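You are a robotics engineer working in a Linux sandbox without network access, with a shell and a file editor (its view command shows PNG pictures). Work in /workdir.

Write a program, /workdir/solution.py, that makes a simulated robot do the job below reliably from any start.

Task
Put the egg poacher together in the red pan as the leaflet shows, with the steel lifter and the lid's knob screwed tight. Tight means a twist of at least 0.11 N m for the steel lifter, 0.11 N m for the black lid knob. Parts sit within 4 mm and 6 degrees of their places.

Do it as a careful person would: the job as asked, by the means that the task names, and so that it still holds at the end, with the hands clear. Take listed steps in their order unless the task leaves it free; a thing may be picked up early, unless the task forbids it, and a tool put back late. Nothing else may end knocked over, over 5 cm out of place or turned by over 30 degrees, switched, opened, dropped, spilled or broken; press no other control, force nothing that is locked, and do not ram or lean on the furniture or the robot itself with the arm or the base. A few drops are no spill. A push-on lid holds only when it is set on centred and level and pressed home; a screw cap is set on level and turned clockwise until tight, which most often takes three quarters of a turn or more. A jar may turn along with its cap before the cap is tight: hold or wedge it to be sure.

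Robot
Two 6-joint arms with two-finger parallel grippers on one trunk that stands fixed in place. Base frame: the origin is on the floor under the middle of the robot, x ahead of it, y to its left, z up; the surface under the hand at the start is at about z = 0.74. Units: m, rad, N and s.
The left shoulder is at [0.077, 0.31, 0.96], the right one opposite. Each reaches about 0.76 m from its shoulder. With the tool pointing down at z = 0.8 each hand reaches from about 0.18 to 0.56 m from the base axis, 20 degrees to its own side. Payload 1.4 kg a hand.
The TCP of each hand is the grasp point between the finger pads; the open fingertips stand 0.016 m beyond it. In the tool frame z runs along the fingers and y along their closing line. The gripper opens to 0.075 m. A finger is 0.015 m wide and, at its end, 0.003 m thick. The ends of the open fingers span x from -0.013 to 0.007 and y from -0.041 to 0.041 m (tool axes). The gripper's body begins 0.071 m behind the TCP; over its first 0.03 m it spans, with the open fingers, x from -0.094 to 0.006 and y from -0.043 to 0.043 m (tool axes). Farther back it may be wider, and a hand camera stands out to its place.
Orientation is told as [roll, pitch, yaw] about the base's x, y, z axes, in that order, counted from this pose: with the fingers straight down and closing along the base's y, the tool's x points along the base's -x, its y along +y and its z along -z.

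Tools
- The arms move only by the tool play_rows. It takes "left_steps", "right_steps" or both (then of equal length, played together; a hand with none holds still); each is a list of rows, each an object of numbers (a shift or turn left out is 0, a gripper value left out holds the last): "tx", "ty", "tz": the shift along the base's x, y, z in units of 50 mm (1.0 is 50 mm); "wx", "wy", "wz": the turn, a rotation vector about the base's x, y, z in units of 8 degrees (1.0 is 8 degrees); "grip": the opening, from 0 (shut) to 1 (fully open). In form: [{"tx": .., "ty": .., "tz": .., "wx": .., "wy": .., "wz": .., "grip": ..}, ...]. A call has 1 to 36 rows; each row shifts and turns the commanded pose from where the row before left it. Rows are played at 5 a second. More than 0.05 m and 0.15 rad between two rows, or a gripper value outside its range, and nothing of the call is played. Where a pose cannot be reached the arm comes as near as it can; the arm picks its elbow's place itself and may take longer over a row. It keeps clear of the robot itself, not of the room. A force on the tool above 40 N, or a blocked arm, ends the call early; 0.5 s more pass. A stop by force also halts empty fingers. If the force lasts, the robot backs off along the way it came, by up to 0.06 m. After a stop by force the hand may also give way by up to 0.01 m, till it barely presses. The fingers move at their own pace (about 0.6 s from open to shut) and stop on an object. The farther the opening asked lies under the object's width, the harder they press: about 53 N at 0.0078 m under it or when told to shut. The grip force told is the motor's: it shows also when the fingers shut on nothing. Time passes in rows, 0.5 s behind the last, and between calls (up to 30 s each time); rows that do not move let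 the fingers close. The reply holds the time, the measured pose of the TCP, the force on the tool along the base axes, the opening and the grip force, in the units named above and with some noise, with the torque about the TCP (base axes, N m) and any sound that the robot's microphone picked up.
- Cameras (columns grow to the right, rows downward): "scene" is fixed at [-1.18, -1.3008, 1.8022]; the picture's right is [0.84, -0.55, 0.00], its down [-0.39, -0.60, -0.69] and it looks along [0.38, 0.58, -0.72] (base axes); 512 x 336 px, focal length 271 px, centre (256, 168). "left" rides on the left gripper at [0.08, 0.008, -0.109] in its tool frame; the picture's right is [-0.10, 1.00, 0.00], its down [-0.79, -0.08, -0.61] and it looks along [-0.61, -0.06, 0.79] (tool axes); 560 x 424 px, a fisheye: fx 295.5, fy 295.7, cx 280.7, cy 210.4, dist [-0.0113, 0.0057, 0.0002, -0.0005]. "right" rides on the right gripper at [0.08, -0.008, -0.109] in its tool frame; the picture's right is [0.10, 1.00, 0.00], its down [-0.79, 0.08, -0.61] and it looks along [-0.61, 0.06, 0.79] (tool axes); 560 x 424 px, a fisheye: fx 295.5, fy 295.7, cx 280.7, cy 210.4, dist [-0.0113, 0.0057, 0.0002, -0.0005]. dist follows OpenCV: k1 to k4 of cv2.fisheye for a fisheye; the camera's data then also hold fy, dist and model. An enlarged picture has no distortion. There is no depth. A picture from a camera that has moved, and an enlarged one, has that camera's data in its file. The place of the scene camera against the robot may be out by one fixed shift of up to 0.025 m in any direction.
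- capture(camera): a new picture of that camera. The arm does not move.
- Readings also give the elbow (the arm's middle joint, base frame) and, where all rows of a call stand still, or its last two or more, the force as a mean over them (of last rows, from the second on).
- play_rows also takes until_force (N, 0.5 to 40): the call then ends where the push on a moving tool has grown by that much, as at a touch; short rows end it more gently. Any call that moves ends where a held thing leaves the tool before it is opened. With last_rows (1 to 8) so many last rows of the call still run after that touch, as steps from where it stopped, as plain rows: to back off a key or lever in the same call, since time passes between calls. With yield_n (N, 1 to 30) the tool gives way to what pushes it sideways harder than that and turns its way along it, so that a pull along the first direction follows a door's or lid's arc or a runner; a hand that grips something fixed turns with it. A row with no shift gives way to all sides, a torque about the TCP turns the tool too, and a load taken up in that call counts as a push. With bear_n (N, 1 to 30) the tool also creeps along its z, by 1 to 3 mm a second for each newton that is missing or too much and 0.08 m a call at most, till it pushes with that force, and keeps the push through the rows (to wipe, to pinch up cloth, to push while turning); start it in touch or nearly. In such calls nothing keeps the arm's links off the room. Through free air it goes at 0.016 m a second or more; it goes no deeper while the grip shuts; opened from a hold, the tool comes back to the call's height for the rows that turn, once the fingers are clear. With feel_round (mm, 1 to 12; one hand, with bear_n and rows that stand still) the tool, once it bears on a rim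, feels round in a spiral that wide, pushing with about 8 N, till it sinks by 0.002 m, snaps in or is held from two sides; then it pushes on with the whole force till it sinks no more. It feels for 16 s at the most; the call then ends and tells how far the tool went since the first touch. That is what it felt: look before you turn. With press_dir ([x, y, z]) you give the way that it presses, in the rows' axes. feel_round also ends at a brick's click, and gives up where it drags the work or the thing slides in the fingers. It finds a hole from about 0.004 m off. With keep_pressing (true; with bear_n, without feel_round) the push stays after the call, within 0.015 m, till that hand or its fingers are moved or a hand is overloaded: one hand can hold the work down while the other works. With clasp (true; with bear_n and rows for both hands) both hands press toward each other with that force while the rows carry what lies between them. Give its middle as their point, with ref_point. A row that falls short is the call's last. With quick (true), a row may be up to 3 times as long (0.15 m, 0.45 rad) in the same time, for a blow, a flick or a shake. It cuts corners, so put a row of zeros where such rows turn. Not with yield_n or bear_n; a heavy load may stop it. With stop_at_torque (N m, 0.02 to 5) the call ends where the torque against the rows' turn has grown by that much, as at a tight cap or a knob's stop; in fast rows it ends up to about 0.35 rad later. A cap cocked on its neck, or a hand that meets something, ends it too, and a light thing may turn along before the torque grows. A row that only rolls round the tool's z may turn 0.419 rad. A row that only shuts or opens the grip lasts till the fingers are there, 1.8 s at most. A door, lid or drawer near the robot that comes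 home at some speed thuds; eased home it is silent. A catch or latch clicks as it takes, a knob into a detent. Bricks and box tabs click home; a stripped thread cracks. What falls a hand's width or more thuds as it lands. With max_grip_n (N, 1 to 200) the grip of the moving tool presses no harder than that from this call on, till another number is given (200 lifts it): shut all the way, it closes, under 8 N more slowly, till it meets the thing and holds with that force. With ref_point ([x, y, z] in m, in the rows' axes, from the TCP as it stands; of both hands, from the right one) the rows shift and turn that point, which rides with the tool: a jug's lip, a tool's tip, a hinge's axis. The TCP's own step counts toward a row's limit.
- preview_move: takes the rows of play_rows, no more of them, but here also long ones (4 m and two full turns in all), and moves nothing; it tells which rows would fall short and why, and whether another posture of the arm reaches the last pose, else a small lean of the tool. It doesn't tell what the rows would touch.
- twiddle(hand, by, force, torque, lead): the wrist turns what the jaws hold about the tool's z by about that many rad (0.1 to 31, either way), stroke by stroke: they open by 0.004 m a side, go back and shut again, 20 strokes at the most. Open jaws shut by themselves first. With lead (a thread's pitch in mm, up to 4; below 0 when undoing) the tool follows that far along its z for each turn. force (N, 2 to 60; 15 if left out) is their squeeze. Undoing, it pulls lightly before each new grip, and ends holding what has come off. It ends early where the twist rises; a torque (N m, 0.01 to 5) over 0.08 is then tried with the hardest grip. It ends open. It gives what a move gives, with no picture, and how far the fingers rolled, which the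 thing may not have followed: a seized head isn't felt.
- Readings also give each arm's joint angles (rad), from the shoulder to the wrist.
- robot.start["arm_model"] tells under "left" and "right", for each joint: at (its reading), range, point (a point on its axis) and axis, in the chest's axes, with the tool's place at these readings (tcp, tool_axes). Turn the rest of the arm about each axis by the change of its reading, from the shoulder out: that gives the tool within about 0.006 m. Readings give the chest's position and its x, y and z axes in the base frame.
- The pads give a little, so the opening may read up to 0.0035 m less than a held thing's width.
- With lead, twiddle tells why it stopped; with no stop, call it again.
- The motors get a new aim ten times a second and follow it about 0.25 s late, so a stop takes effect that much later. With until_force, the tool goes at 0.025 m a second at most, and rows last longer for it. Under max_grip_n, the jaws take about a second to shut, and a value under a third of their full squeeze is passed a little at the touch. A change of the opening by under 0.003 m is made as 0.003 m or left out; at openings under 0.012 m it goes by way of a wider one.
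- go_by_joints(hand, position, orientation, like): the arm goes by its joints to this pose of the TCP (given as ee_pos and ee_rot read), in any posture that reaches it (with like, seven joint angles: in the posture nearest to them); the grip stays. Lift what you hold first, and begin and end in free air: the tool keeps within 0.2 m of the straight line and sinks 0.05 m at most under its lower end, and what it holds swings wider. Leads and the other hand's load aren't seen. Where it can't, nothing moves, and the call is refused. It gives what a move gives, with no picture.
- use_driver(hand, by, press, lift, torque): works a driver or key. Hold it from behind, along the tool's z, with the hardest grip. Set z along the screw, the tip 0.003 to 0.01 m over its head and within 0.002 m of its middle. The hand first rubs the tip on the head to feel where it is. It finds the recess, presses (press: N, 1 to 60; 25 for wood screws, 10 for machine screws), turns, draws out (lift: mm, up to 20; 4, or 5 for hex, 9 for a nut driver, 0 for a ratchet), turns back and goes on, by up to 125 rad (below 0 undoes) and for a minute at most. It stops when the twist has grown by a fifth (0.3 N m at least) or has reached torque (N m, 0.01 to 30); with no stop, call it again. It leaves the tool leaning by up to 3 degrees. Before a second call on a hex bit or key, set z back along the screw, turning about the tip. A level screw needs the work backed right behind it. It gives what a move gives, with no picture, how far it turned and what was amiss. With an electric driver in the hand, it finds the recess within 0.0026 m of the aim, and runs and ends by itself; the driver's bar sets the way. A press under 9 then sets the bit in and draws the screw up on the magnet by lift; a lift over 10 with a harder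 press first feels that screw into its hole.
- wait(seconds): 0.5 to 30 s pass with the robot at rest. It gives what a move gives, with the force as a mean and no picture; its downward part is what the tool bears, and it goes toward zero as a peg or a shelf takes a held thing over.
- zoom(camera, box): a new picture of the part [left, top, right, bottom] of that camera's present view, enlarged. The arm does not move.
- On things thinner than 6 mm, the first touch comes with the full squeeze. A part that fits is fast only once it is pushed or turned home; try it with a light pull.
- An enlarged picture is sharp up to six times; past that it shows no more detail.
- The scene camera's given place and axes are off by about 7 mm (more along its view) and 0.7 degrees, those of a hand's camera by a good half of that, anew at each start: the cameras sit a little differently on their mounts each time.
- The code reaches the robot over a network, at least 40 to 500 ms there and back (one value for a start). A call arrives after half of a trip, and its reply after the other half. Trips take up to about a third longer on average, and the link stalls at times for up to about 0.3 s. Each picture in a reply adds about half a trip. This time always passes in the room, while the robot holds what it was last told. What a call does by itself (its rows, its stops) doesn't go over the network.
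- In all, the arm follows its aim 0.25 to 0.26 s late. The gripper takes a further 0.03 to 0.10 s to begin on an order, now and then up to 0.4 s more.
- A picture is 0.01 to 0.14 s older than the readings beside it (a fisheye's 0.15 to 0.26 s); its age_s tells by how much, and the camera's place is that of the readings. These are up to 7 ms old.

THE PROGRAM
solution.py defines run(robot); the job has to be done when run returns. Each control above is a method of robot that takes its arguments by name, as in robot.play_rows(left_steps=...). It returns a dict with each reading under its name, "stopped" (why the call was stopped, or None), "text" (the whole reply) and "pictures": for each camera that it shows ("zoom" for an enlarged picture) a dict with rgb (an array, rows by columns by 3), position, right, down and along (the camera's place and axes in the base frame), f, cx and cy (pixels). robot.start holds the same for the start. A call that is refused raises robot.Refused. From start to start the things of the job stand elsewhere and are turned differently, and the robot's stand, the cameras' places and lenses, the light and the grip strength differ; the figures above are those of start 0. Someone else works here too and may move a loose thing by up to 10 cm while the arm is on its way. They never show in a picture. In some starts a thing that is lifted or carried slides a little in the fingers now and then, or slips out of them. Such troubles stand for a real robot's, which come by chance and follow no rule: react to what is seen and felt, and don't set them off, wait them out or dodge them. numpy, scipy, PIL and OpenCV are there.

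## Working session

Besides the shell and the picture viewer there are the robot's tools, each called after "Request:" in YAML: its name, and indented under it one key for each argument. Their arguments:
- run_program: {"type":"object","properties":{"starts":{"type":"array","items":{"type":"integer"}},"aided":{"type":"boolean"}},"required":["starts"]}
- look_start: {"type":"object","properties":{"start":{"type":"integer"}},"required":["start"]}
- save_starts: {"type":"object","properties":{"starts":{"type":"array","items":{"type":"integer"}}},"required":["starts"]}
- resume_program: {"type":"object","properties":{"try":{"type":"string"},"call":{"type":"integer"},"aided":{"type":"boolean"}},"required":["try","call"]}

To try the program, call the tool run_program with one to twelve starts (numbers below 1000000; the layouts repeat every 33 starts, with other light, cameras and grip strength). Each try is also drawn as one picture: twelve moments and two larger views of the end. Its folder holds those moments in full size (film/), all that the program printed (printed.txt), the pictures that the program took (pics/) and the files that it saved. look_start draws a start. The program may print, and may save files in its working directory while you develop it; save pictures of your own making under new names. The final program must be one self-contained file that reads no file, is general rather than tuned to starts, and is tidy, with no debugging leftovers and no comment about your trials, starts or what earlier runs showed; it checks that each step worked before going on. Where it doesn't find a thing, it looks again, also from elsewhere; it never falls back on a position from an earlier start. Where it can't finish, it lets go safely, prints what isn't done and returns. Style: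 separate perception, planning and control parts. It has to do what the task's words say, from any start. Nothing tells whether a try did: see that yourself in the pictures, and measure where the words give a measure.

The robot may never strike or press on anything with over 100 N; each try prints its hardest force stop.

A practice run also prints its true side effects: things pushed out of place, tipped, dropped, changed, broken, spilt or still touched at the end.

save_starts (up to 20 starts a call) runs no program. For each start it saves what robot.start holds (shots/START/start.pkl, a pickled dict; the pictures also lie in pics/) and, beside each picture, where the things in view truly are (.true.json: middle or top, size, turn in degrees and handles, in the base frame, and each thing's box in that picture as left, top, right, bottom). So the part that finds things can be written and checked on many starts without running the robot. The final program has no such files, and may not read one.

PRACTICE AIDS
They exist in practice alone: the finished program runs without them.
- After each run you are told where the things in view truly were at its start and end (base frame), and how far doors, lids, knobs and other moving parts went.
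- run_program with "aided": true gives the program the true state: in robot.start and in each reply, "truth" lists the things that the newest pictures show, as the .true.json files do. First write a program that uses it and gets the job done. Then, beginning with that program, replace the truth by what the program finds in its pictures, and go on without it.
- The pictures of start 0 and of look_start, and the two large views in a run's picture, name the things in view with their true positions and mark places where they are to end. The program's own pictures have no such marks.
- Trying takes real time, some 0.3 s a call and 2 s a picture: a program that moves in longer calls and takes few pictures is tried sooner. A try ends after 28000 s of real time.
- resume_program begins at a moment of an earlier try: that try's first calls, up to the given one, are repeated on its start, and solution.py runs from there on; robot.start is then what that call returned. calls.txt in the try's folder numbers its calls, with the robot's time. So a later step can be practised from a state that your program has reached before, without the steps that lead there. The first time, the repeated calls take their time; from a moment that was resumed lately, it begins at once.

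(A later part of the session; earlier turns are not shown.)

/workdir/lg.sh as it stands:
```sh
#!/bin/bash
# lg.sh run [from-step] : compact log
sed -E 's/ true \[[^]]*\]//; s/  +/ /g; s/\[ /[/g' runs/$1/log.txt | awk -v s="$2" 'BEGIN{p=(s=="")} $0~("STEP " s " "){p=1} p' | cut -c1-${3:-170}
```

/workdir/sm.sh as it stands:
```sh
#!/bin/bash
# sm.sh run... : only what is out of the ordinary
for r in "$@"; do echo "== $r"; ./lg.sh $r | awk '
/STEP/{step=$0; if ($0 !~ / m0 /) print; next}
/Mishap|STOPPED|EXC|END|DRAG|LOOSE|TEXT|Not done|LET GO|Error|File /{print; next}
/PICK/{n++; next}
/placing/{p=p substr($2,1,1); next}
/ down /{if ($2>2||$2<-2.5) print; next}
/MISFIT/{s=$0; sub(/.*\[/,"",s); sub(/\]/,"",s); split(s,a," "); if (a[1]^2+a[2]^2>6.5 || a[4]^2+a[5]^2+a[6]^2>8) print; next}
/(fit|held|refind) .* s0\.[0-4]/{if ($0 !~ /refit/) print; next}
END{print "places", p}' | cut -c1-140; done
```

```bash
cd /workdir && tail -22 runs/035_start23/log.txt | cut -c1-170; ls -la --time-style=full-iso runs/035_start23/pics | tail -3; ls -la --time-style=full-iso runs/035_start{45,24,23}/log.txt; for r in 29 31 32 40 42 43 44 45 24; do wc -c runs/035_start$r/printed.txt; done; cat dev.py | head -12; echo; ./lg.sh 035_start29 2 | grep -v refit | head -42 | cut -c1-150; ./sm.sh 035_start{44,45,24}
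```

```text
    stroke True yaw -140 -> 81 F [0.  0.5 9. ] Mz 0.01 w 0.0223
    stroke True yaw -140 -> 81 F [0.6 0.7 9.4] Mz 0.01 w 0.0226
    stroke True yaw -140 -> 81 F [-1.   1.1  9.2] Mz 0.03 w 0.0224
    #62 fit steel lifter s0.73  moved [ 0.1 -1.3 -1.1  0.  -0.   0. ] y0.6 t0.0 true [0.483, 0.039, 0.802] y161 t0 err [-6.1 -2.7  0.6]
    stroke True yaw -140 -> 81 F [-0.3  0.7  9.3] Mz 0.01 w 0.0224
    stroke True yaw -140 -> 81 F [-1.   0.6  9.6] Mz -0.01 w 0.0223
    stroke True yaw -140 -> 81 F [-0.2  1.1  8.3] Mz 0.04 w 0.0224
    #63 fit steel lifter s0.73  moved [-0.5  0.4 -1.3 -0.   0.  -0. ] y0.6 t0.0 true [0.483, 0.039, 0.8] y101 t0 err [-6.5 -2.3  1.2]
    stroke True yaw -140 -> 81 F [-0.8  0.9  8.4] Mz 0.0 w 0.0224
    stroke True yaw -140 -> 81 F [-0.3  0.6 10.1] Mz 0.08 w 0.0223
    stroke True yaw -140 -> 80 F [-1.3  0.9  8.8] Mz -0.01 w 0.0224
    #64 fit steel lifter s0.67  moved [ 0.5 -0.4 -1.2 -0.1  0.  -0. ] y0.6 t0.1 true [0.483, 0.038, 0.799] y41 t0 err [-6.1 -1.7  1.1]
    stroke False yaw -140 -> 160 F [ 0.1 -0.2  0.1] Mz -0.01 w 0.0224
    stroke False yaw -140 -> -141 F [-0.8 -0.1 -1. ] Mz -0.02 w 0.0223
    #65 fit cup plate s0.75  moved [ 0.6  3.9  0.5  0.3 -0.5  0.8] y1.3 t0.5 true [0.483, 0.039, 0.788] y-89 t0 err [-5.7  1.1  0.6]
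    #66 fit steel lifter s0.75  moved [-0.1 -0.1 -0.5 -0.1  0.1  0. ] y1.3 t0.1 true [0.483, 0.039, 0.799] y-20 t0 err [-5.5  1.   1.1]
  MISFIT steel lifter [-0.1 -0.1 -6.1 -0.1  0.1  0. ]
[379 668s] STEP 4 square the cup plate in the pan m0 cpu 110 mem 545
  look_at pan right [0.396, -0.006, 0.981] q [0.72 0.55 1.12 1.11 0.07 0.17]
    #68 fit pan s0.85  moved [ 0.5  1.7 -0.  -0.3 -0.3  0.2] y0.1 t0.4 true [0.484, 0.039, 0.774] y-90 t0 err [-6.3  3.1  0.3]
    #69 fit cup plate s0.87  moved [-1.9  0.5 -0.7 -0.  -0.4 -0.1] y1.4 t0.4 true [0.483, 0.039, 0.788] y-89 t0 err [-7.1  3.4 -0.1]
[382 678s] STEP 5 put a cup in m0 cpu 112 mem 545
-rw-r--r-- 1 agent agent 424792 1970-01-01 00:00:00.000000000 +0000 423_zoom.png
-rw-r--r-- 1 agent agent    196 1970-01-01 00:00:00.000000000 +0000 427_zoom.json
-rw-r--r-- 1 agent agent 425356 1970-01-01 00:00:00.000000000 +0000 427_zoom.png
-rw-r--r-- 1 agent agent  9181 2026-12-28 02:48:51.547999264 +0000 runs/035_start23/log.txt
-rw-r--r-- 1 agent agent 25691 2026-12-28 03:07:32.943948904 +0000 runs/035_start24/log.txt
-rw-r--r-- 1 agent agent 25709 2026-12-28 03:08:41.887945807 +0000 runs/035_start45/log.txt
0 runs/035_start29/printed.txt
0 runs/035_start31/printed.txt
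0 runs/035_start32/printed.txt
0 runs/035_start40/printed.txt
0 runs/035_start42/printed.txt
0 runs/035_start43/printed.txt
0 runs/035_start44/printed.txt
0 runs/035_start45/printed.txt
0 runs/035_start24/printed.txt


# ---- dev
import pickle,builtins,time,base64,zlib,traceback
np.set_printoptions(precision=2,suppress=True,linewidth=170)
_f=open("log.txt","w")
def print(*a): builtins.print(*a,file=_f,flush=True)
LOG=[]
def save(): pickle.dump(LOG,open('log.pkl','wb'))
D=np.radians
U6=np.repeat([MM,DEG],3)
def truth(reply):

[111 182s] STEP 2 set the steel lifter on its stud m0 cpu 95 mem 544
[111 182s] PICK steel lifter [0.306, 0.42, 0.751] y-86 t81 cost 27.6
 #39 fit steel lifter s0.65 moved [-0.1 -0.1 0.1 -0. 0.1 0. ] y-86.4 t80.6 y31 t81 err [-1.3 1.2 -0.8]
 #40 refind steel lifter s0.67 [0.305, 0.421, 0.751] y-86 t81 y31 t81 err [-1.3 1.2 -0.8]
 #41 fit steel lifter s0.68 moved [0.2 -0.3 -0.4 -0. 0. -0.1] y-86.5 t80.6 y31 t81 err [-1.1 0.9 -1.1]
 approached [0.2 -0.4 -0. 0.2 -0.2 -0.1] F [-0.5 -0.2 0.7]
 #42 held steel lifter s0.55 moved [-0.9 1.4 -0.9 -0.3 1.5 2.8] y-88.6 t78.6 y8 t82 err [-0.4 0.2 -1. ]
 picked left grip0 pitch -48 w 0.0226 F [-0.3 0.5 -1.4] q [0.39 0.01 2.71 -0.09 -0.19 -0.28]
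 placing stop [0.384, 0.498, 0.75] tilt 0 q [0.92 1.18 1.2 1.32 0.64 -0.96]
[138 223s] STOPPED stopped in row 21 (left hand): the held thing left the tool; the commanded pose is now the measured one
Mishap: stopped in row 21 (left hand): the held thing left the tool; the commanded pose is now the measured one.
[138 223s] STEP 3 set the steel lifter on its stud m1 cpu 101 mem 544
 search steel lifter s0.56 [0.366, 0.518, 0.76] y128 t80 7 cpu 135
 look_at steel lifter left [0.367, 0.521, 0.832] q [0.64 0.68 1.5 0.95 -0.03 -0.15]
 #66 fit steel lifter s0.71 moved [-0.2 -0.2 0.6 -0.1 -0.1 -0. ] y127.8 t80.3 y56 t81 err [-0.6 1.5 -1.9]
 #67 refind steel lifter s0.71 [0.365, 0.519, 0.76] y128 t80 y56 t81 err [-0.6 1.5 -1.9]
[186 335s] PICK steel lifter [0.365, 0.519, 0.76] y128 t80 cost 16.3
 #69 fit steel lifter s0.69 moved [-0. 0. 0.8 -0.1 -0.1 -0. ] y127.8 t80.6 y56 t81 err [-1.8 -0.2 -1.8]
 #70 refind steel lifter s0.72 [0.364, 0.518, 0.76] y128 t81 y56 t81 err [-1.8 -0.2 -1.8]
 #71 fit steel lifter s0.68 moved [0.2 -0.1 -0.4 -0. -0. 0. ] y127.8 t80.7 y56 t81 err [-1.6 -0.4 -2.2]
 approached [-0.1 -0.1 0.7 -0.1 -0. -0. ] F [-1.4 -1. 0.6]
 #72 held steel lifter s0.70 moved [0.4 -1.1 -0.6 -0.1 0. -0.5] y129.2 t80.5 y55 t81 err [-0.6 -1.5 -1.8]
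 picked left grip0 pitch 45 w 0.0226 F [0.3 -0.5 -0.9] q [1. 0.82 1.66 0.9 0.54 -1.18]
 placing stop [0.462, 0.604, 0.74] tilt 0 q [0.66 0.68 1.97 -0.31 0.02 0.04]
[205 367s] STOPPED stopped in row 14 (left hand): the held thing left the tool; the commanded pose is now the measured one
Mishap: stopped in row 14 (left hand): the held thing left the tool; the commanded pose is now the measured one.
[205 367s] STEP 4 set the steel lifter on its stud m2 cpu 143 mem 544
 TEXT ['heard: thud, thud']
 search steel lifter s0.51 [0.35, 0.244, 0.754] y-0 t7 7 cpu 177
 look_at steel lifter left [0.363, 0.231, 0.842] q [-0.25 0.27 2.07 0.63 0.08 0.52]
 #96 refind steel lifter s0.38 [0.35, 0.244, 0.754] y-0 t7 
 look_at steel lifter right [0.602, -0.446, 0.926] q [-0.28 0.69 1.22 0.53 -0.04 0.02]
 #97 refind steel lifter s0.22 [0.752, -0.491, 0.754] y139 t79 
 look_at steel lifter left [0.482, 0.482, 0.847] q [0.4 0.82 1.19 0.95 -0.05 -0.13]
 #98 refind steel lifter s0.32 [0.469, 0.47, 0.761] y-0 t7 
 look_at steel lifter left [0.457, 0.556, 0.828] q [0.56 0.89 1.13 0.94 0.01 0.29]
 #99 refind steel lifter s0.31 [0.463, 0.558, 0.754] y-0 t127 
 look_at steel lifter right [0.494, -0.059, 0.887] q [0.48 0.78 1.11 0.92 -0.14 -0.25]
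 #100 refind steel lifter s0.19 [0.521, -0.043, 0.752] y-13 t96 
 look_at steel lifter right [0.491, -0.065, 0.857] q [0.48 0.78 1.24 0.79 -0.05 -0. ]
 #101 refind steel lifter s0.21 [0.542, -0.043, 0.753] y168 t84 
 look_at steel lifter left [0.484, 0.403, 0.851] q [0.24 0.72 1.35 0.9 -0.06 -0.27]
== 035_start44
 #35 fit pan s0.83 LOOSE 0.67 moved [0.2 0.3 -0. -0. 0.3 -0. ] y1.9 t0.3 y-90 t0 err [-0.1 14.7 0.4]
[925 1660s] END cpu 212 mem 546
places gsgggsgggsg
== 035_start45
[960 1922s] END cpu 209 mem 546
places gssggggggg
== 035_start24
 #154 fit lid knob s0.03 moved [-1.9 1.8 0.6 0.1 0. -0. ] y-0.0 t0.6 y1 t0 err [46.8 -30. -0. ]
Mishap: the lid knob isn't where it was expected.
[777 1402s] STEP 12 set the knob on its stud m1 cpu 200 mem 546
[1026 1871s] END cpu 217 mem 546
places gsggggsggg
```

```bash
cd /workdir && ./lg.sh 035_start31 | grep -B6 -A22 "missed the" | grep -v refit | cut -c1-150; echo; ./lg.sh 035_start32 | grep -B6 -A14 "missed the" | grep -v refit | cut -c1-150
```

```text
[873 1616s] STEP 12 set the knob on its stud m0 cpu 245 mem 546
[873 1616s] PICK lid knob [0.375, -0.081, 0.753] y-0 t1 cost 1.4
 #193 fit lid knob s0.82 moved [-0. 0. 0.1 0. 0. 0. ] y-0.0 t0.3 y91 t0 err [2.5 -3.6 -0.3]
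 #194 refind lid knob s0.82 [0.374, -0.086, 0.757] y-0 t0 y91 t0 err [2.5 -3.6 -0.3]
 #195 fit lid knob s0.83 moved [0.5 0.8 -0.1 -0.2 -0.2 -0. ] y-0.0 t0.2 y91 t0 err [3. -2.7 -0.4]
 approached [-0.5 0. 0.3 0.1 0.2 -0.1] F [0.1 -0.4 -0.4]
Mishap: the fingers missed the lid knob.
[892 1654s] STEP 13 set the knob on its stud m1 cpu 248 mem 546
 search lid knob s0.99 [0.465, -0.059, 0.754] y0 t2 0 cpu 257
 #219 fit glass lid s0.78 moved [2.2 0.1 -2.3 0. -0.1 -0. ] y-1.0 t0.1 y-71 t0 err [2.8 -4.1 -0.2]
 approached [0.3 -0.1 -0.6 -0.1 -0.1 -0. ] F [0.5 -0.7 0.1]
 DRAGGED [-0.3 -2.6 -0.4 -0.5 -0.4 -0.2] F [-0.4 0.4 0.4]
 #220 fit glass lid s0.80 moved [0.7 0.3 0.3 -0.1 -0.3 0. ] y-1.0 t0.3 y-72 t0 err [4.6 -2.7 -0.3]
[997 1874s] STEP 14 put the lid on m0 cpu 265 mem 546
 look_at glass lid left [0.459, 0.159, 0.999] q [-0.31 0.46 1.17 1.2 0.17 0.46]
 #244 fit pan s0.79 moved [0.5 -2. -1.3 0.1 0.1 -0.4] y-0.8 t0.2 y-90 t0 err [3.3 -5.4 1.7]
 #245 fit glass lid s0.81 moved [0.3 -1.8 -1.2 0.3 -0.5 0. ] y-1.0 t0.0 y-72 t0 err [3.7 -5. -0.3]
 MISFIT glass lid [0.5 1.3 -1. -0. -0. -0. ]
[999 1880s] STEP 15 set the knob on its stud m0 cpu 268 mem 546
[999 1880s] PICK lid knob [0.463, -0.059, 0.759] y-0 t0 cost 1.8
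 #248 fit lid knob s0.79 moved [0. -0. -0. -0. -0. -0.] y-0.0 t0.2 y91 t0 err [4.4 -3.1 0.4]
 #249 refind lid knob s0.79 [0.464, -0.061, 0.757] y-0 t0 y91 t0 err [4.4 -3.1 0.4]
 #250 fit lid knob s0.82 moved [0. 0.4 0. 0. -0. -0. ] y-0.0 t0.2 y91 t0 err [4.4 -2.8 0.4]
 approached [-0.2 0. -0. -0.1 -0.2 -0.3] F [-0.7 1. 0.8]

[577 1065s] STEP 8 put a cup in m0 cpu 179 mem 545
[577 1065s] PICK cup [0.362, 0.321, 0.773] y-116 t0 cost 21.2
 #115 fit cup s0.89 moved [-0. 0. -0. 0. -0. 0.] y-115.2 t0.4 y-115 t0 err [-0. -2.3 -0.7]
 #116 refind cup s0.89 [0.363, 0.323, 0.772] y-115 t0 y-115 t0 err [-0. -2.3 -0.7]
 #117 fit cup s0.87 moved [-0.2 -0.9 -0.5 -0.1 -0. -0.2] y-115.4 t0.4 y-115 t0 err [-0.2 -3.1 -1.2]
 approached [-0.3 0.4 -0.3 -0.1 0. 0.1] F [0.4 -0.5 -0.4]
Mishap: the fingers missed the cup.
[595 1111s] STEP 9 put a cup in m1 cpu 184 mem 545
 search cup s0.95 [0.436, 0.35, 0.772] y-116 t1 0 cpu 192
[641 1212s] PICK cup [0.436, 0.35, 0.772] y-116 t1 cost 21.5
 #142 fit cup s0.87 moved [-0. -0. 0. -0. 0. 0.] y-116.5 t0.2 y-116 t0 err [0.9 -3.1 -0.6]
 #143 refind cup s0.87 [0.436, 0.35, 0.772] y-117 t0 y-116 t0 err [0.9 -3.1 -0.6]
 #144 fit cup s0.87 moved [-0.4 0.9 0.2 -0.3 0.4 0.3] y-116.2 t0.5 y-116 t0 err [0.6 -2.1 -0.4]
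 approached [-0. -0.3 -0.8 -0. -0. 0.3] F [-0.8 0.8 0.6]
 #145 held cup s0.87 moved [-0.2 -0.6 -0.3 -0.1 -0.1 -0.1] y-116.3 t0.9 y-116 t1 err [0.3 -2.5 0.1]
 picked left grip0 pitch -10 w 0.0154 F [-0.6 -0.1 0.9] q [-0.1 0.4 2.01 0.69 -0.15 1.95]
 placing stop [0.392, 0.338, 0.75] tilt 0 q [0.22 0.82 1.44 1.04 0.07 -0.27]
```

```bash
cd /workdir; wc -l src/*.py; cat src/a_geometry.py src/b_parts.py
```

```text
   226 src/a_geometry.py
   170 src/b_parts.py
    46 src/b_shapes.py
   309 src/c_view.py
   124 src/d_fit.py
   140 src/e_find.py
   241 src/e_world.py
   346 src/f_plan.py
   157 src/g_control.py
   505 src/h_job.py
  2264 total
"""Assembles the egg poacher: plate, lifter, four cups, lid and knob, in the leaflet's order.

The file has four parts: geometry (arms and parts), perception, planning and control,
followed by the job that ties them together. Lengths are in metres and angles in radians,
unless a name or a comment says otherwise. A pose is a 4 x 4 matrix in the base frame; most
functions also take arrays of poses.
"""
import contextlib
import functools
import itertools
from dataclasses import dataclass, field

import cv2
import numpy as np
from scipy import fft, ndimage, sparse
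from scipy.spatial.transform import Rotation


class Mishap(Exception):
    """A step went otherwise than planned."""


# ======================================================================================
# Geometry
# ======================================================================================

MM = 1e-3
DEG = np.pi / 180
X, Y, Z = np.eye(3)
SIDES = ("left", "right")
TABLE_Z = 0.74


def shift(vectors):
    vectors = np.asarray(vectors, float)
    poses = np.tile(np.eye(4), vectors.shape[:-1] + (1, 1))
    poses[..., :3, 3] = vectors
    return poses


def rotate(vectors):
    """The turns given by rotation vectors."""
    poses = shift(np.zeros(np.shape(vectors)))
    matrices = Rotation.from_rotvec(np.reshape(vectors, (-1, 3))).as_matrix()
    poses[..., :3, :3] = matrices.reshape(poses.shape[:-2] + (3, 3))
    return poses


def spin(axis, angles):
    return rotate(np.multiply.outer(angles, axis))


def raised(pose, heights):
    return shift(np.multiply.outer(heights, Z)) @ pose


def levelled(pose):
    return shift(place_of(pose)) @ spin(Z, yaw_of(pose))


def place_of(pose):
    return pose[..., :3, 3]


def axis_of(pose):
    return pose[..., :3, 2]


def inverse(pose):
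    return np.linalg.inv(pose)


def transform(pose, points):
    return points @ np.swapaxes(pose[..., :3, :3], -1, -2) + pose[..., None, :3, 3]


def nudged(pose, step):
    """The pose shifted by step[:3] and turned about its own origin by step[3:]."""
    centre = place_of(pose)
    return shift(centre + step[..., :3]) @ rotate(step[..., 3:]) @ shift(-centre) @ pose


def difference(pose, reference):
    """The step that takes the reference to the pose."""
    turn = pose[..., :3, :3] @ np.swapaxes(reference[..., :3, :3], -1, -2)
    vectors = Rotation.from_matrix(turn.reshape(-1, 3, 3)).as_rotvec().reshape(turn.shape[:-1])
    return np.concatenate([place_of(pose) - place_of(reference), vectors], -1)


def length(vectors):
    return np.linalg.norm(vectors, axis=-1)


def unit(vectors):
    return vectors / (length(vectors)[..., None] + 1e-12)


def wrap(angle, period=2 * np.pi):
    return (angle + period / 2) % period - period / 2


def heading(vector):
    return np.arctan2(vector[..., 1], vector[..., 0])


def yaw_of(pose):
    return heading(pose[..., :3, 0])


def tilt(pose):
    return np.arccos(np.clip(pose[..., 2, 2], -1, 1))


def apart(a, b):
    """The level distance between two poses."""
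    return length(a[..., :2, 3] - b[..., :2, 3])


def around(count):
    return np.arange(count) * 2 * np.pi / count


def circle(angles):
    return np.stack([np.cos(angles), np.sin(angles), np.zeros_like(angles)], -1)


def lattice(*axes):
    """All combinations of the values, one to a row."""
    return np.stack(np.meshgrid(*axes, indexing="ij"), -1).reshape(-1, len(axes)).astype(float)


# ---- The arms ------------------------------------------------------------------------

TOOL_DOWN = np.diag([-1.0, 1.0, -1.0, 1.0])
ARM_BASE = {"left": np.array([0.06, 0.3, 0.96]), "right": np.array([0.06, -0.3, 0.96])}
SHOULDER, UPPER_ARM, FOREARM, WRIST = 0.02, 0.264, np.array([-0.06, 0, 0.245]), 0.074
TCP_FROM_WRIST = np.array([0.044, 0, 0.1664])
JOINT_LOW = np.array([-2.583, -1.535, 0.45, -1.535, -1.535, -2.059])
JOINT_HIGH = np.array([2.583, 2.059, 2.88, 1.535, 1.535, 2.059])
ELBOW_STRAIGHT = np.arctan2(-FOREARM[0], FOREARM[2])
STIFFNESS = np.array([80, 80, 80, 20, 10, 10])  # of the joints, in N m a radian
FULL_OPENING = 0.075
PAD = np.array([0.3, 0, 11]) * MM  # the middle of the fingers' ends, in the tool frame


def tool_pose(pad, yaw=0.0, pitch=0.0):
    """The hand with its pads at a point, leant from straight down so that it points toward the yaw."""
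    return shift(pad) @ spin(Z, yaw) @ spin(-Y, pitch) @ TOOL_DOWN @ shift(-PAD)


def forward(side, q):
    offsets = (ARM_BASE[side], SHOULDER * X, UPPER_ARM * Z, FOREARM, WRIST * Z, 0 * Z)
    pose = np.eye(4)
    for k, (offset, axis) in enumerate(zip(offsets, (Z, Y, Y, Y, X, Z))):
        pose = pose @ shift(offset) @ spin(axis, q[..., k])
    return pose @ shift(TCP_FROM_WRIST)


def joints_for(side, pose, elbow_range=(ELBOW_STRAIGHT, np.pi + ELBOW_STRAIGHT)):
    """The elbow-up joint angles of a tool pose; the tool falls short rather than leave the elbow's range."""
    wrist = place_of(pose) - pose[..., :3, :3] @ TCP_FROM_WRIST - ARM_BASE[side]
    swing = heading(wrist)
    cos, sin = np.cos(swing)[..., None], np.sin(swing)[..., None]
    ahead = cos * pose[..., 0, :3] + sin * pose[..., 1, :3]
    across = cos * pose[..., 1, :3] - sin * pose[..., 0, :3]
    lean = -np.arcsin(np.clip(across[..., 2], -1, 1))
    pitch = np.arctan2(ahead[..., 2], pose[..., 2, 2]) % (2 * np.pi)
    roll = np.arctan2(across[..., 0], across[..., 1])
    out = length(wrist[..., :2]) - SHOULDER - WRIST * np.sin(pitch)
    rise = wrist[..., 2] - WRIST * np.cos(pitch)
    forearm = length(FOREARM)
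    cosine = (out ** 2 + rise ** 2 - UPPER_ARM ** 2 - forearm ** 2) / (2 * UPPER_ARM * forearm)
    bend = np.clip(np.arccos(np.clip(cosine, -1, 1)), *np.subtract(elbow_range, ELBOW_STRAIGHT))
    shoulder = np.arctan2(out, rise) - np.arctan2(forearm * np.sin(bend), UPPER_ARM + forearm * np.cos(bend))
    elbow = bend + ELBOW_STRAIGHT
    return np.stack([swing, shoulder, elbow, pitch - shoulder - elbow, lean, roll], -1)


def give(side, q, force):
    """How far the soft joints have to be sent past q for the pads to exert a force there."""
    poses = forward(side, q[..., None, :] + np.r_[np.zeros((1, 6)), 1e-6 * np.eye(6)])
    work = place_of(poses @ shift(PAD)) @ force
    return (work[..., 1:] - work[..., :1]) / 1e-6 / STIFFNESS


def leeway(q):
    """How far the joints stand from their nearest limit; below zero, the pose is out of reach."""
    return np.minimum(q - JOINT_LOW, JOINT_HIGH - q).min(-1)


class ArmModel:
    """Relates one arm's readings to where its hand and its camera truly are.

    The errors are six joint offsets, a step of the camera on its mount, and the rise, roll
    and pitch of the arm's base.
    """

    USUAL = np.array([0, 0.7, 0, 0, 0, 0, 0, 0, 0, 0, 0, 0, 0, 0, -0.7]) * DEG
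    SPREAD = np.r_[np.array([2, 0.6, 0.7, 2, 2, 2]) * DEG, [5 * MM] * 3, [0.4 * DEG] * 3,
                   1 * MM, 0.15 * DEG, 0.3 * DEG]
    SAG = np.array([0, 0, 0, 0.018, 0, 0])  # how far the wrist droops under the hand held level

    def __init__(self, side, given_mount, errors=USUAL):
        self.side, self.given_mount, self.errors = side, given_mount, errors
        self.mount = nudged(given_mount, errors[6:12])
        base = shift(ARM_BASE[side])
        self.base = nudged(base, np.r_[0, 0, errors[12:], 0]) @ inverse(base)

    def _bias(self, q):
        return self.errors[:6] + self.SAG * np.sin(q[..., 1:4].sum(-1, keepdims=True))

    def tool(self, q):
        """The true tool pose at the read joint angles q."""
        return self.base @ forward(self.side, q + self._bias(q))

    def joints(self, pose, *elbow_range):
        """The read joint angles that put the tool at a true pose."""
        q = joints_for(self.side, inverse(self.base) @ pose, *elbow_range)
        return q - self._bias(q - self.errors[:6])

    def nearest_joints(self, pose, least_elbow):
        """Joint angles within their ranges that bring the tool near a pose."""
        q = self.joints(pose, (least_elbow, JOINT_HIGH[2] - 0.06))
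        return np.clip(q, JOINT_LOW + 0.02, JOINT_HIGH - 0.02)


# ---- The hand ------------------------------------------------------------------------

# A finger's sections along the tool's z, in mm: z, its two edges in x, and its thickness.
FINGER = np.array([(16, 7.7, -7.3, 1.8), (-9, 7.7, -24, 6), (-40, 7.7, -46, 18),
                   (-55, 7.7, -92, 25), (-71, 7.7, -94, 25)])


def hand_hulls(opening):
    """Convex bodies that cover what the hand's own camera sees of it, in the tool frame."""
    hulls = [lattice((-94, -40, 9), (-45, 0, 45), (-64, -100)) * MM,
             lattice((-72, -40, -12), (-32, 0, 32), (-90, -170)) * MM]
    for sign, k in itertools.product((1, -1), range(len(FINGER) - 1)):
        corners = [lattice((near, far), (0, thick), (z,)) for z, near, far, thick in FINGER[k:k + 2]]
        hulls.append((np.vstack(corners) * MM + [0, opening / 2, 0]) * [1, sign, 1])
    return hulls


# ---- Shapes, all given in mm ---------------------------------------------------------

SHARP, ROUND, UNSEEN = 2, 1, 0  # how a corner of a profile shows in a picture


def spaced(a, b, spacing):
    """Evenly spaced points between a and b."""
    count = max(1, round(length(b - a) / spacing))
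    return a + (np.arange(count)[:, None] + 0.5) / count * (b - a)


class Lathe:
    """A solid of revolution about z; its profile of (r, z, kind) runs counterclockwise."""

    def __init__(self, profile, spacing, pose=np.eye(4)):
        self.pose, self.spacing = pose, spacing * MM
        self.corners, self.kinds = np.array(profile)[:, :2] * MM, np.array(profile)[:, 2]
        self.normals = unit(np.diff(self.corners, axis=0))[:, ::-1] * [1, -1]
        self.levels = (self.normals * self.corners[1:]).sum(1)
        rings = [(k, a) for k, (r, _) in enumerate(self.corners) if self.kinds[k] != UNSEEN
                 for a in around(int(max(12, 2 * np.pi * r / self.spacing)))]
        self.ring, self.ring_angle = np.array([k for k, _ in rings], int), np.array([a for _, a in rings])

    def edges(self, eye):
        """The creases and the silhouette for an eye: points and the directions of the edges there."""
        outward = circle(self.ring_angle)
        points = [outward * self.corners[self.ring, :1] + Z * self.corners[self.ring, 1:]]
        facing = np.c_[outward @ eye, np.full(len(outward), eye[2])] @ self.normals.T > self.levels
        before, after = (facing[np.arange(len(facing)), np.clip(self.ring - k, 0, len(self.levels) - 1)] for k in (1, 0))
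        shown = (before != after) | (self.kinds[self.ring] == SHARP) & before
        points, tangents = [points[0][shown]], [np.cross(Z, outward[shown])]
        for k, (normal, level) in enumerate(zip(self.normals, self.levels)):
            reach = normal[0] * length(eye[:2])
            if reach > abs(level - normal[1] * eye[2]) and length(self.corners[k + 1] - self.corners[k]) > 2 * MM:
                for side in circle(heading(eye) + np.array([-1, 1]) * np.arccos((level - normal[1] * eye[2]) / reach)):
                    a, b = self.corners[k:k + 2] @ np.array([side, Z])
                    points.append(spaced(a, b, self.spacing))
                    tangents.append(np.tile(unit(b - a), (len(points[-1]), 1)))
        return np.vstack(points), np.vstack(tangents)

    def hides(self, points, eye):
        """Whether the solid stands between each point and the eye."""
        ray, (across, up) = unit(eye - points), self.normals.T
        rest, slope = self.levels - up * points[:, 2:], up * ray[:, 2:]
        a = across ** 2 * (ray[:, :2] ** 2).sum(1, keepdims=True) - slope ** 2 + 1e-12
        b = across ** 2 * (ray[:, :2] * points[:, :2]).sum(1, keepdims=True) + rest * slope
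        c = across ** 2 * (points[:, :2] ** 2).sum(1, keepdims=True) - rest ** 2
        distance = (np.multiply.outer([-1, 1], np.sqrt(np.maximum(b * b - a * c, 0))) - b) / a
        hit = points[:, None] + distance[..., None] * ray[:, None]
        hit = np.stack([length(hit[..., :2]), hit[..., 2]], -1)
        on_face = length(hit - self.corners[1:]) + length(hit - self.corners[:-1]) \
            < length(np.diff(self.corners, axis=0)) + 1e-6
        return (on_face & (distance > 1.5 * MM)).any((0, 2))

    def surface(self, spacing):
        profile = np.vstack([np.r_[[a], spaced(a, b, spacing)] for a, b in zip(self.corners, self.corners[1:])])
        return np.vstack([r * circle(around(int(2 * np.pi * r / spacing) + 3)) + z * Z for r, z in profile])


class Block:
    """A box between two corners; its edges are left out so far from their ends."""

    def __init__(self, low, high, spacing, rounding=0.0, pose=np.eye(4)):
        self.low, self.high, self.pose = np.array(low) * MM, np.array(high) * MM, pose
        corners = lattice(*zip(self.low, self.high))
        lines = [(a, b, unit(b - a) * rounding * MM) for a, b in itertools.combinations(corners, 2)
                 if (a != b).sum() == 1 and length(b - a) > 2 * rounding * MM]
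        points = [spaced(a + inset, b - inset, spacing * MM) for a, b, inset in lines]
        self.points = np.vstack(points)
        self.tangents = np.repeat([unit(b - a) for a, b, _ in lines], [len(p) for p in points], axis=0)

    def edges(self, eye):
        return self.points, self.tangents

    def hides(self, points, eye):
        ray = unit(eye - points) + 1e-9
        bounds = np.array([self.low - points, self.high - points]) / ray
        return bounds.max(0).min(1) > np.maximum(bounds.min(0).max(1), 0) + 0.5 * MM

    def surface(self, spacing):
        axes = [np.linspace(a, b, int((b - a) / spacing) + 2) for a, b in zip(self.low, self.high)]
        return np.vstack([lattice(*[axis[[0, -1]] if i == k else axis for i, axis in enumerate(axes)])
                          for k in range(3)])


def rod(a, b, radius, spacing):
    a, b = np.array(a) * MM, np.array(b) * MM
    pose = shift(a) @ spin(Z, heading(b - a)) @ spin(Y, np.pi / 2)
    return Lathe([(0, 0, UNSEEN), (radius, 0, UNSEEN), (radius, length(b - a) / MM, UNSEEN)], spacing, pose)


class Shape:
    """A thing's shape as a set of solids. Its origin is the middle of its underside.

    Its marks are the solids that show how it is turned about z. It looks the same after a turn
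    by its period (0 for any turn), and can lie at rest with the given tilts. Its sheets have no
    edges of their own, and its glass hides nothing.
    """

    def __init__(self, name, solids, marks=(), period=0, tilts=(0,), weight=0.0, sheets=(), glass=()):
        self.name, self.solids, self.marks = name, [*solids, *marks], marks
        self.sheets, self.glass, self.weight = sheets, glass, weight
        self.period, self.tilts = period * DEG, np.array(tilts) * DEG
        rough = self.surface(6 * MM)
        self.middle = (rough.max(0) + rough.min(0)) / 2
        self.radius = length(rough - self.middle).max()
        self.large = self.radius > 0.06

    def cloud(self):
        return self.surface(1.4 * MM)

    def sparse(self):
        return self.surface(self.radius / 12)

    def resting(self, spot, turn):
        """The pose with a given turn whose middle is over a spot and whose lowest point is as high as that."""
        centred = turn @ shift(-self.middle)
        return shift(spot - transform(centred, self.sparse)[..., 2:].min(-2) * Z) @ centred

    def centre(self, pose):
        return place_of(pose @ shift(self.middle))

    def surface(self, spacing):
        solids = (*self.solids, *self.sheets, *self.glass)
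        return np.vstack([transform(solid.pose, solid.surface(spacing)) for solid in solids])

    def may_hide(self, pose, centre, radius, eye):
        """Whether the thing comes near the eye's line of sight to a ball."""
        ray, own = centre - eye, self.centre(pose) - eye
        return length(own - np.clip(own @ ray / (ray @ ray), 0, 1) * ray) < self.radius + radius

    def hides(self, pose, points, eye, own=False):
        hidden = np.zeros(len(points), bool)
        for solid in self.solids if own else (*self.solids, *self.sheets):
            local = transform(inverse(pose @ solid.pose), np.r_[points, [eye]])
            hidden |= solid.hides(local[:-1], local[-1])
        return hidden

    def outline(self, pose, eye, marks_only=False):
        """The edges that an eye sees of the thing at a pose: points and directions."""
        points, tangents = [], []
        for solid in self.marks if marks_only else self.solids:
            whole = pose @ solid.pose
            own_points, own_tangents = solid.edges(transform(inverse(whole), eye[None])[0])
            points.append(transform(whole, own_points))
            tangents.append(own_tangents @ whole[:3, :3].T)
        points, tangents = np.vstack(points), np.vstack(tangents)
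        shown = ~self.hides(pose, points, eye, own=True)
        return points[shown], tangents[shown]
```

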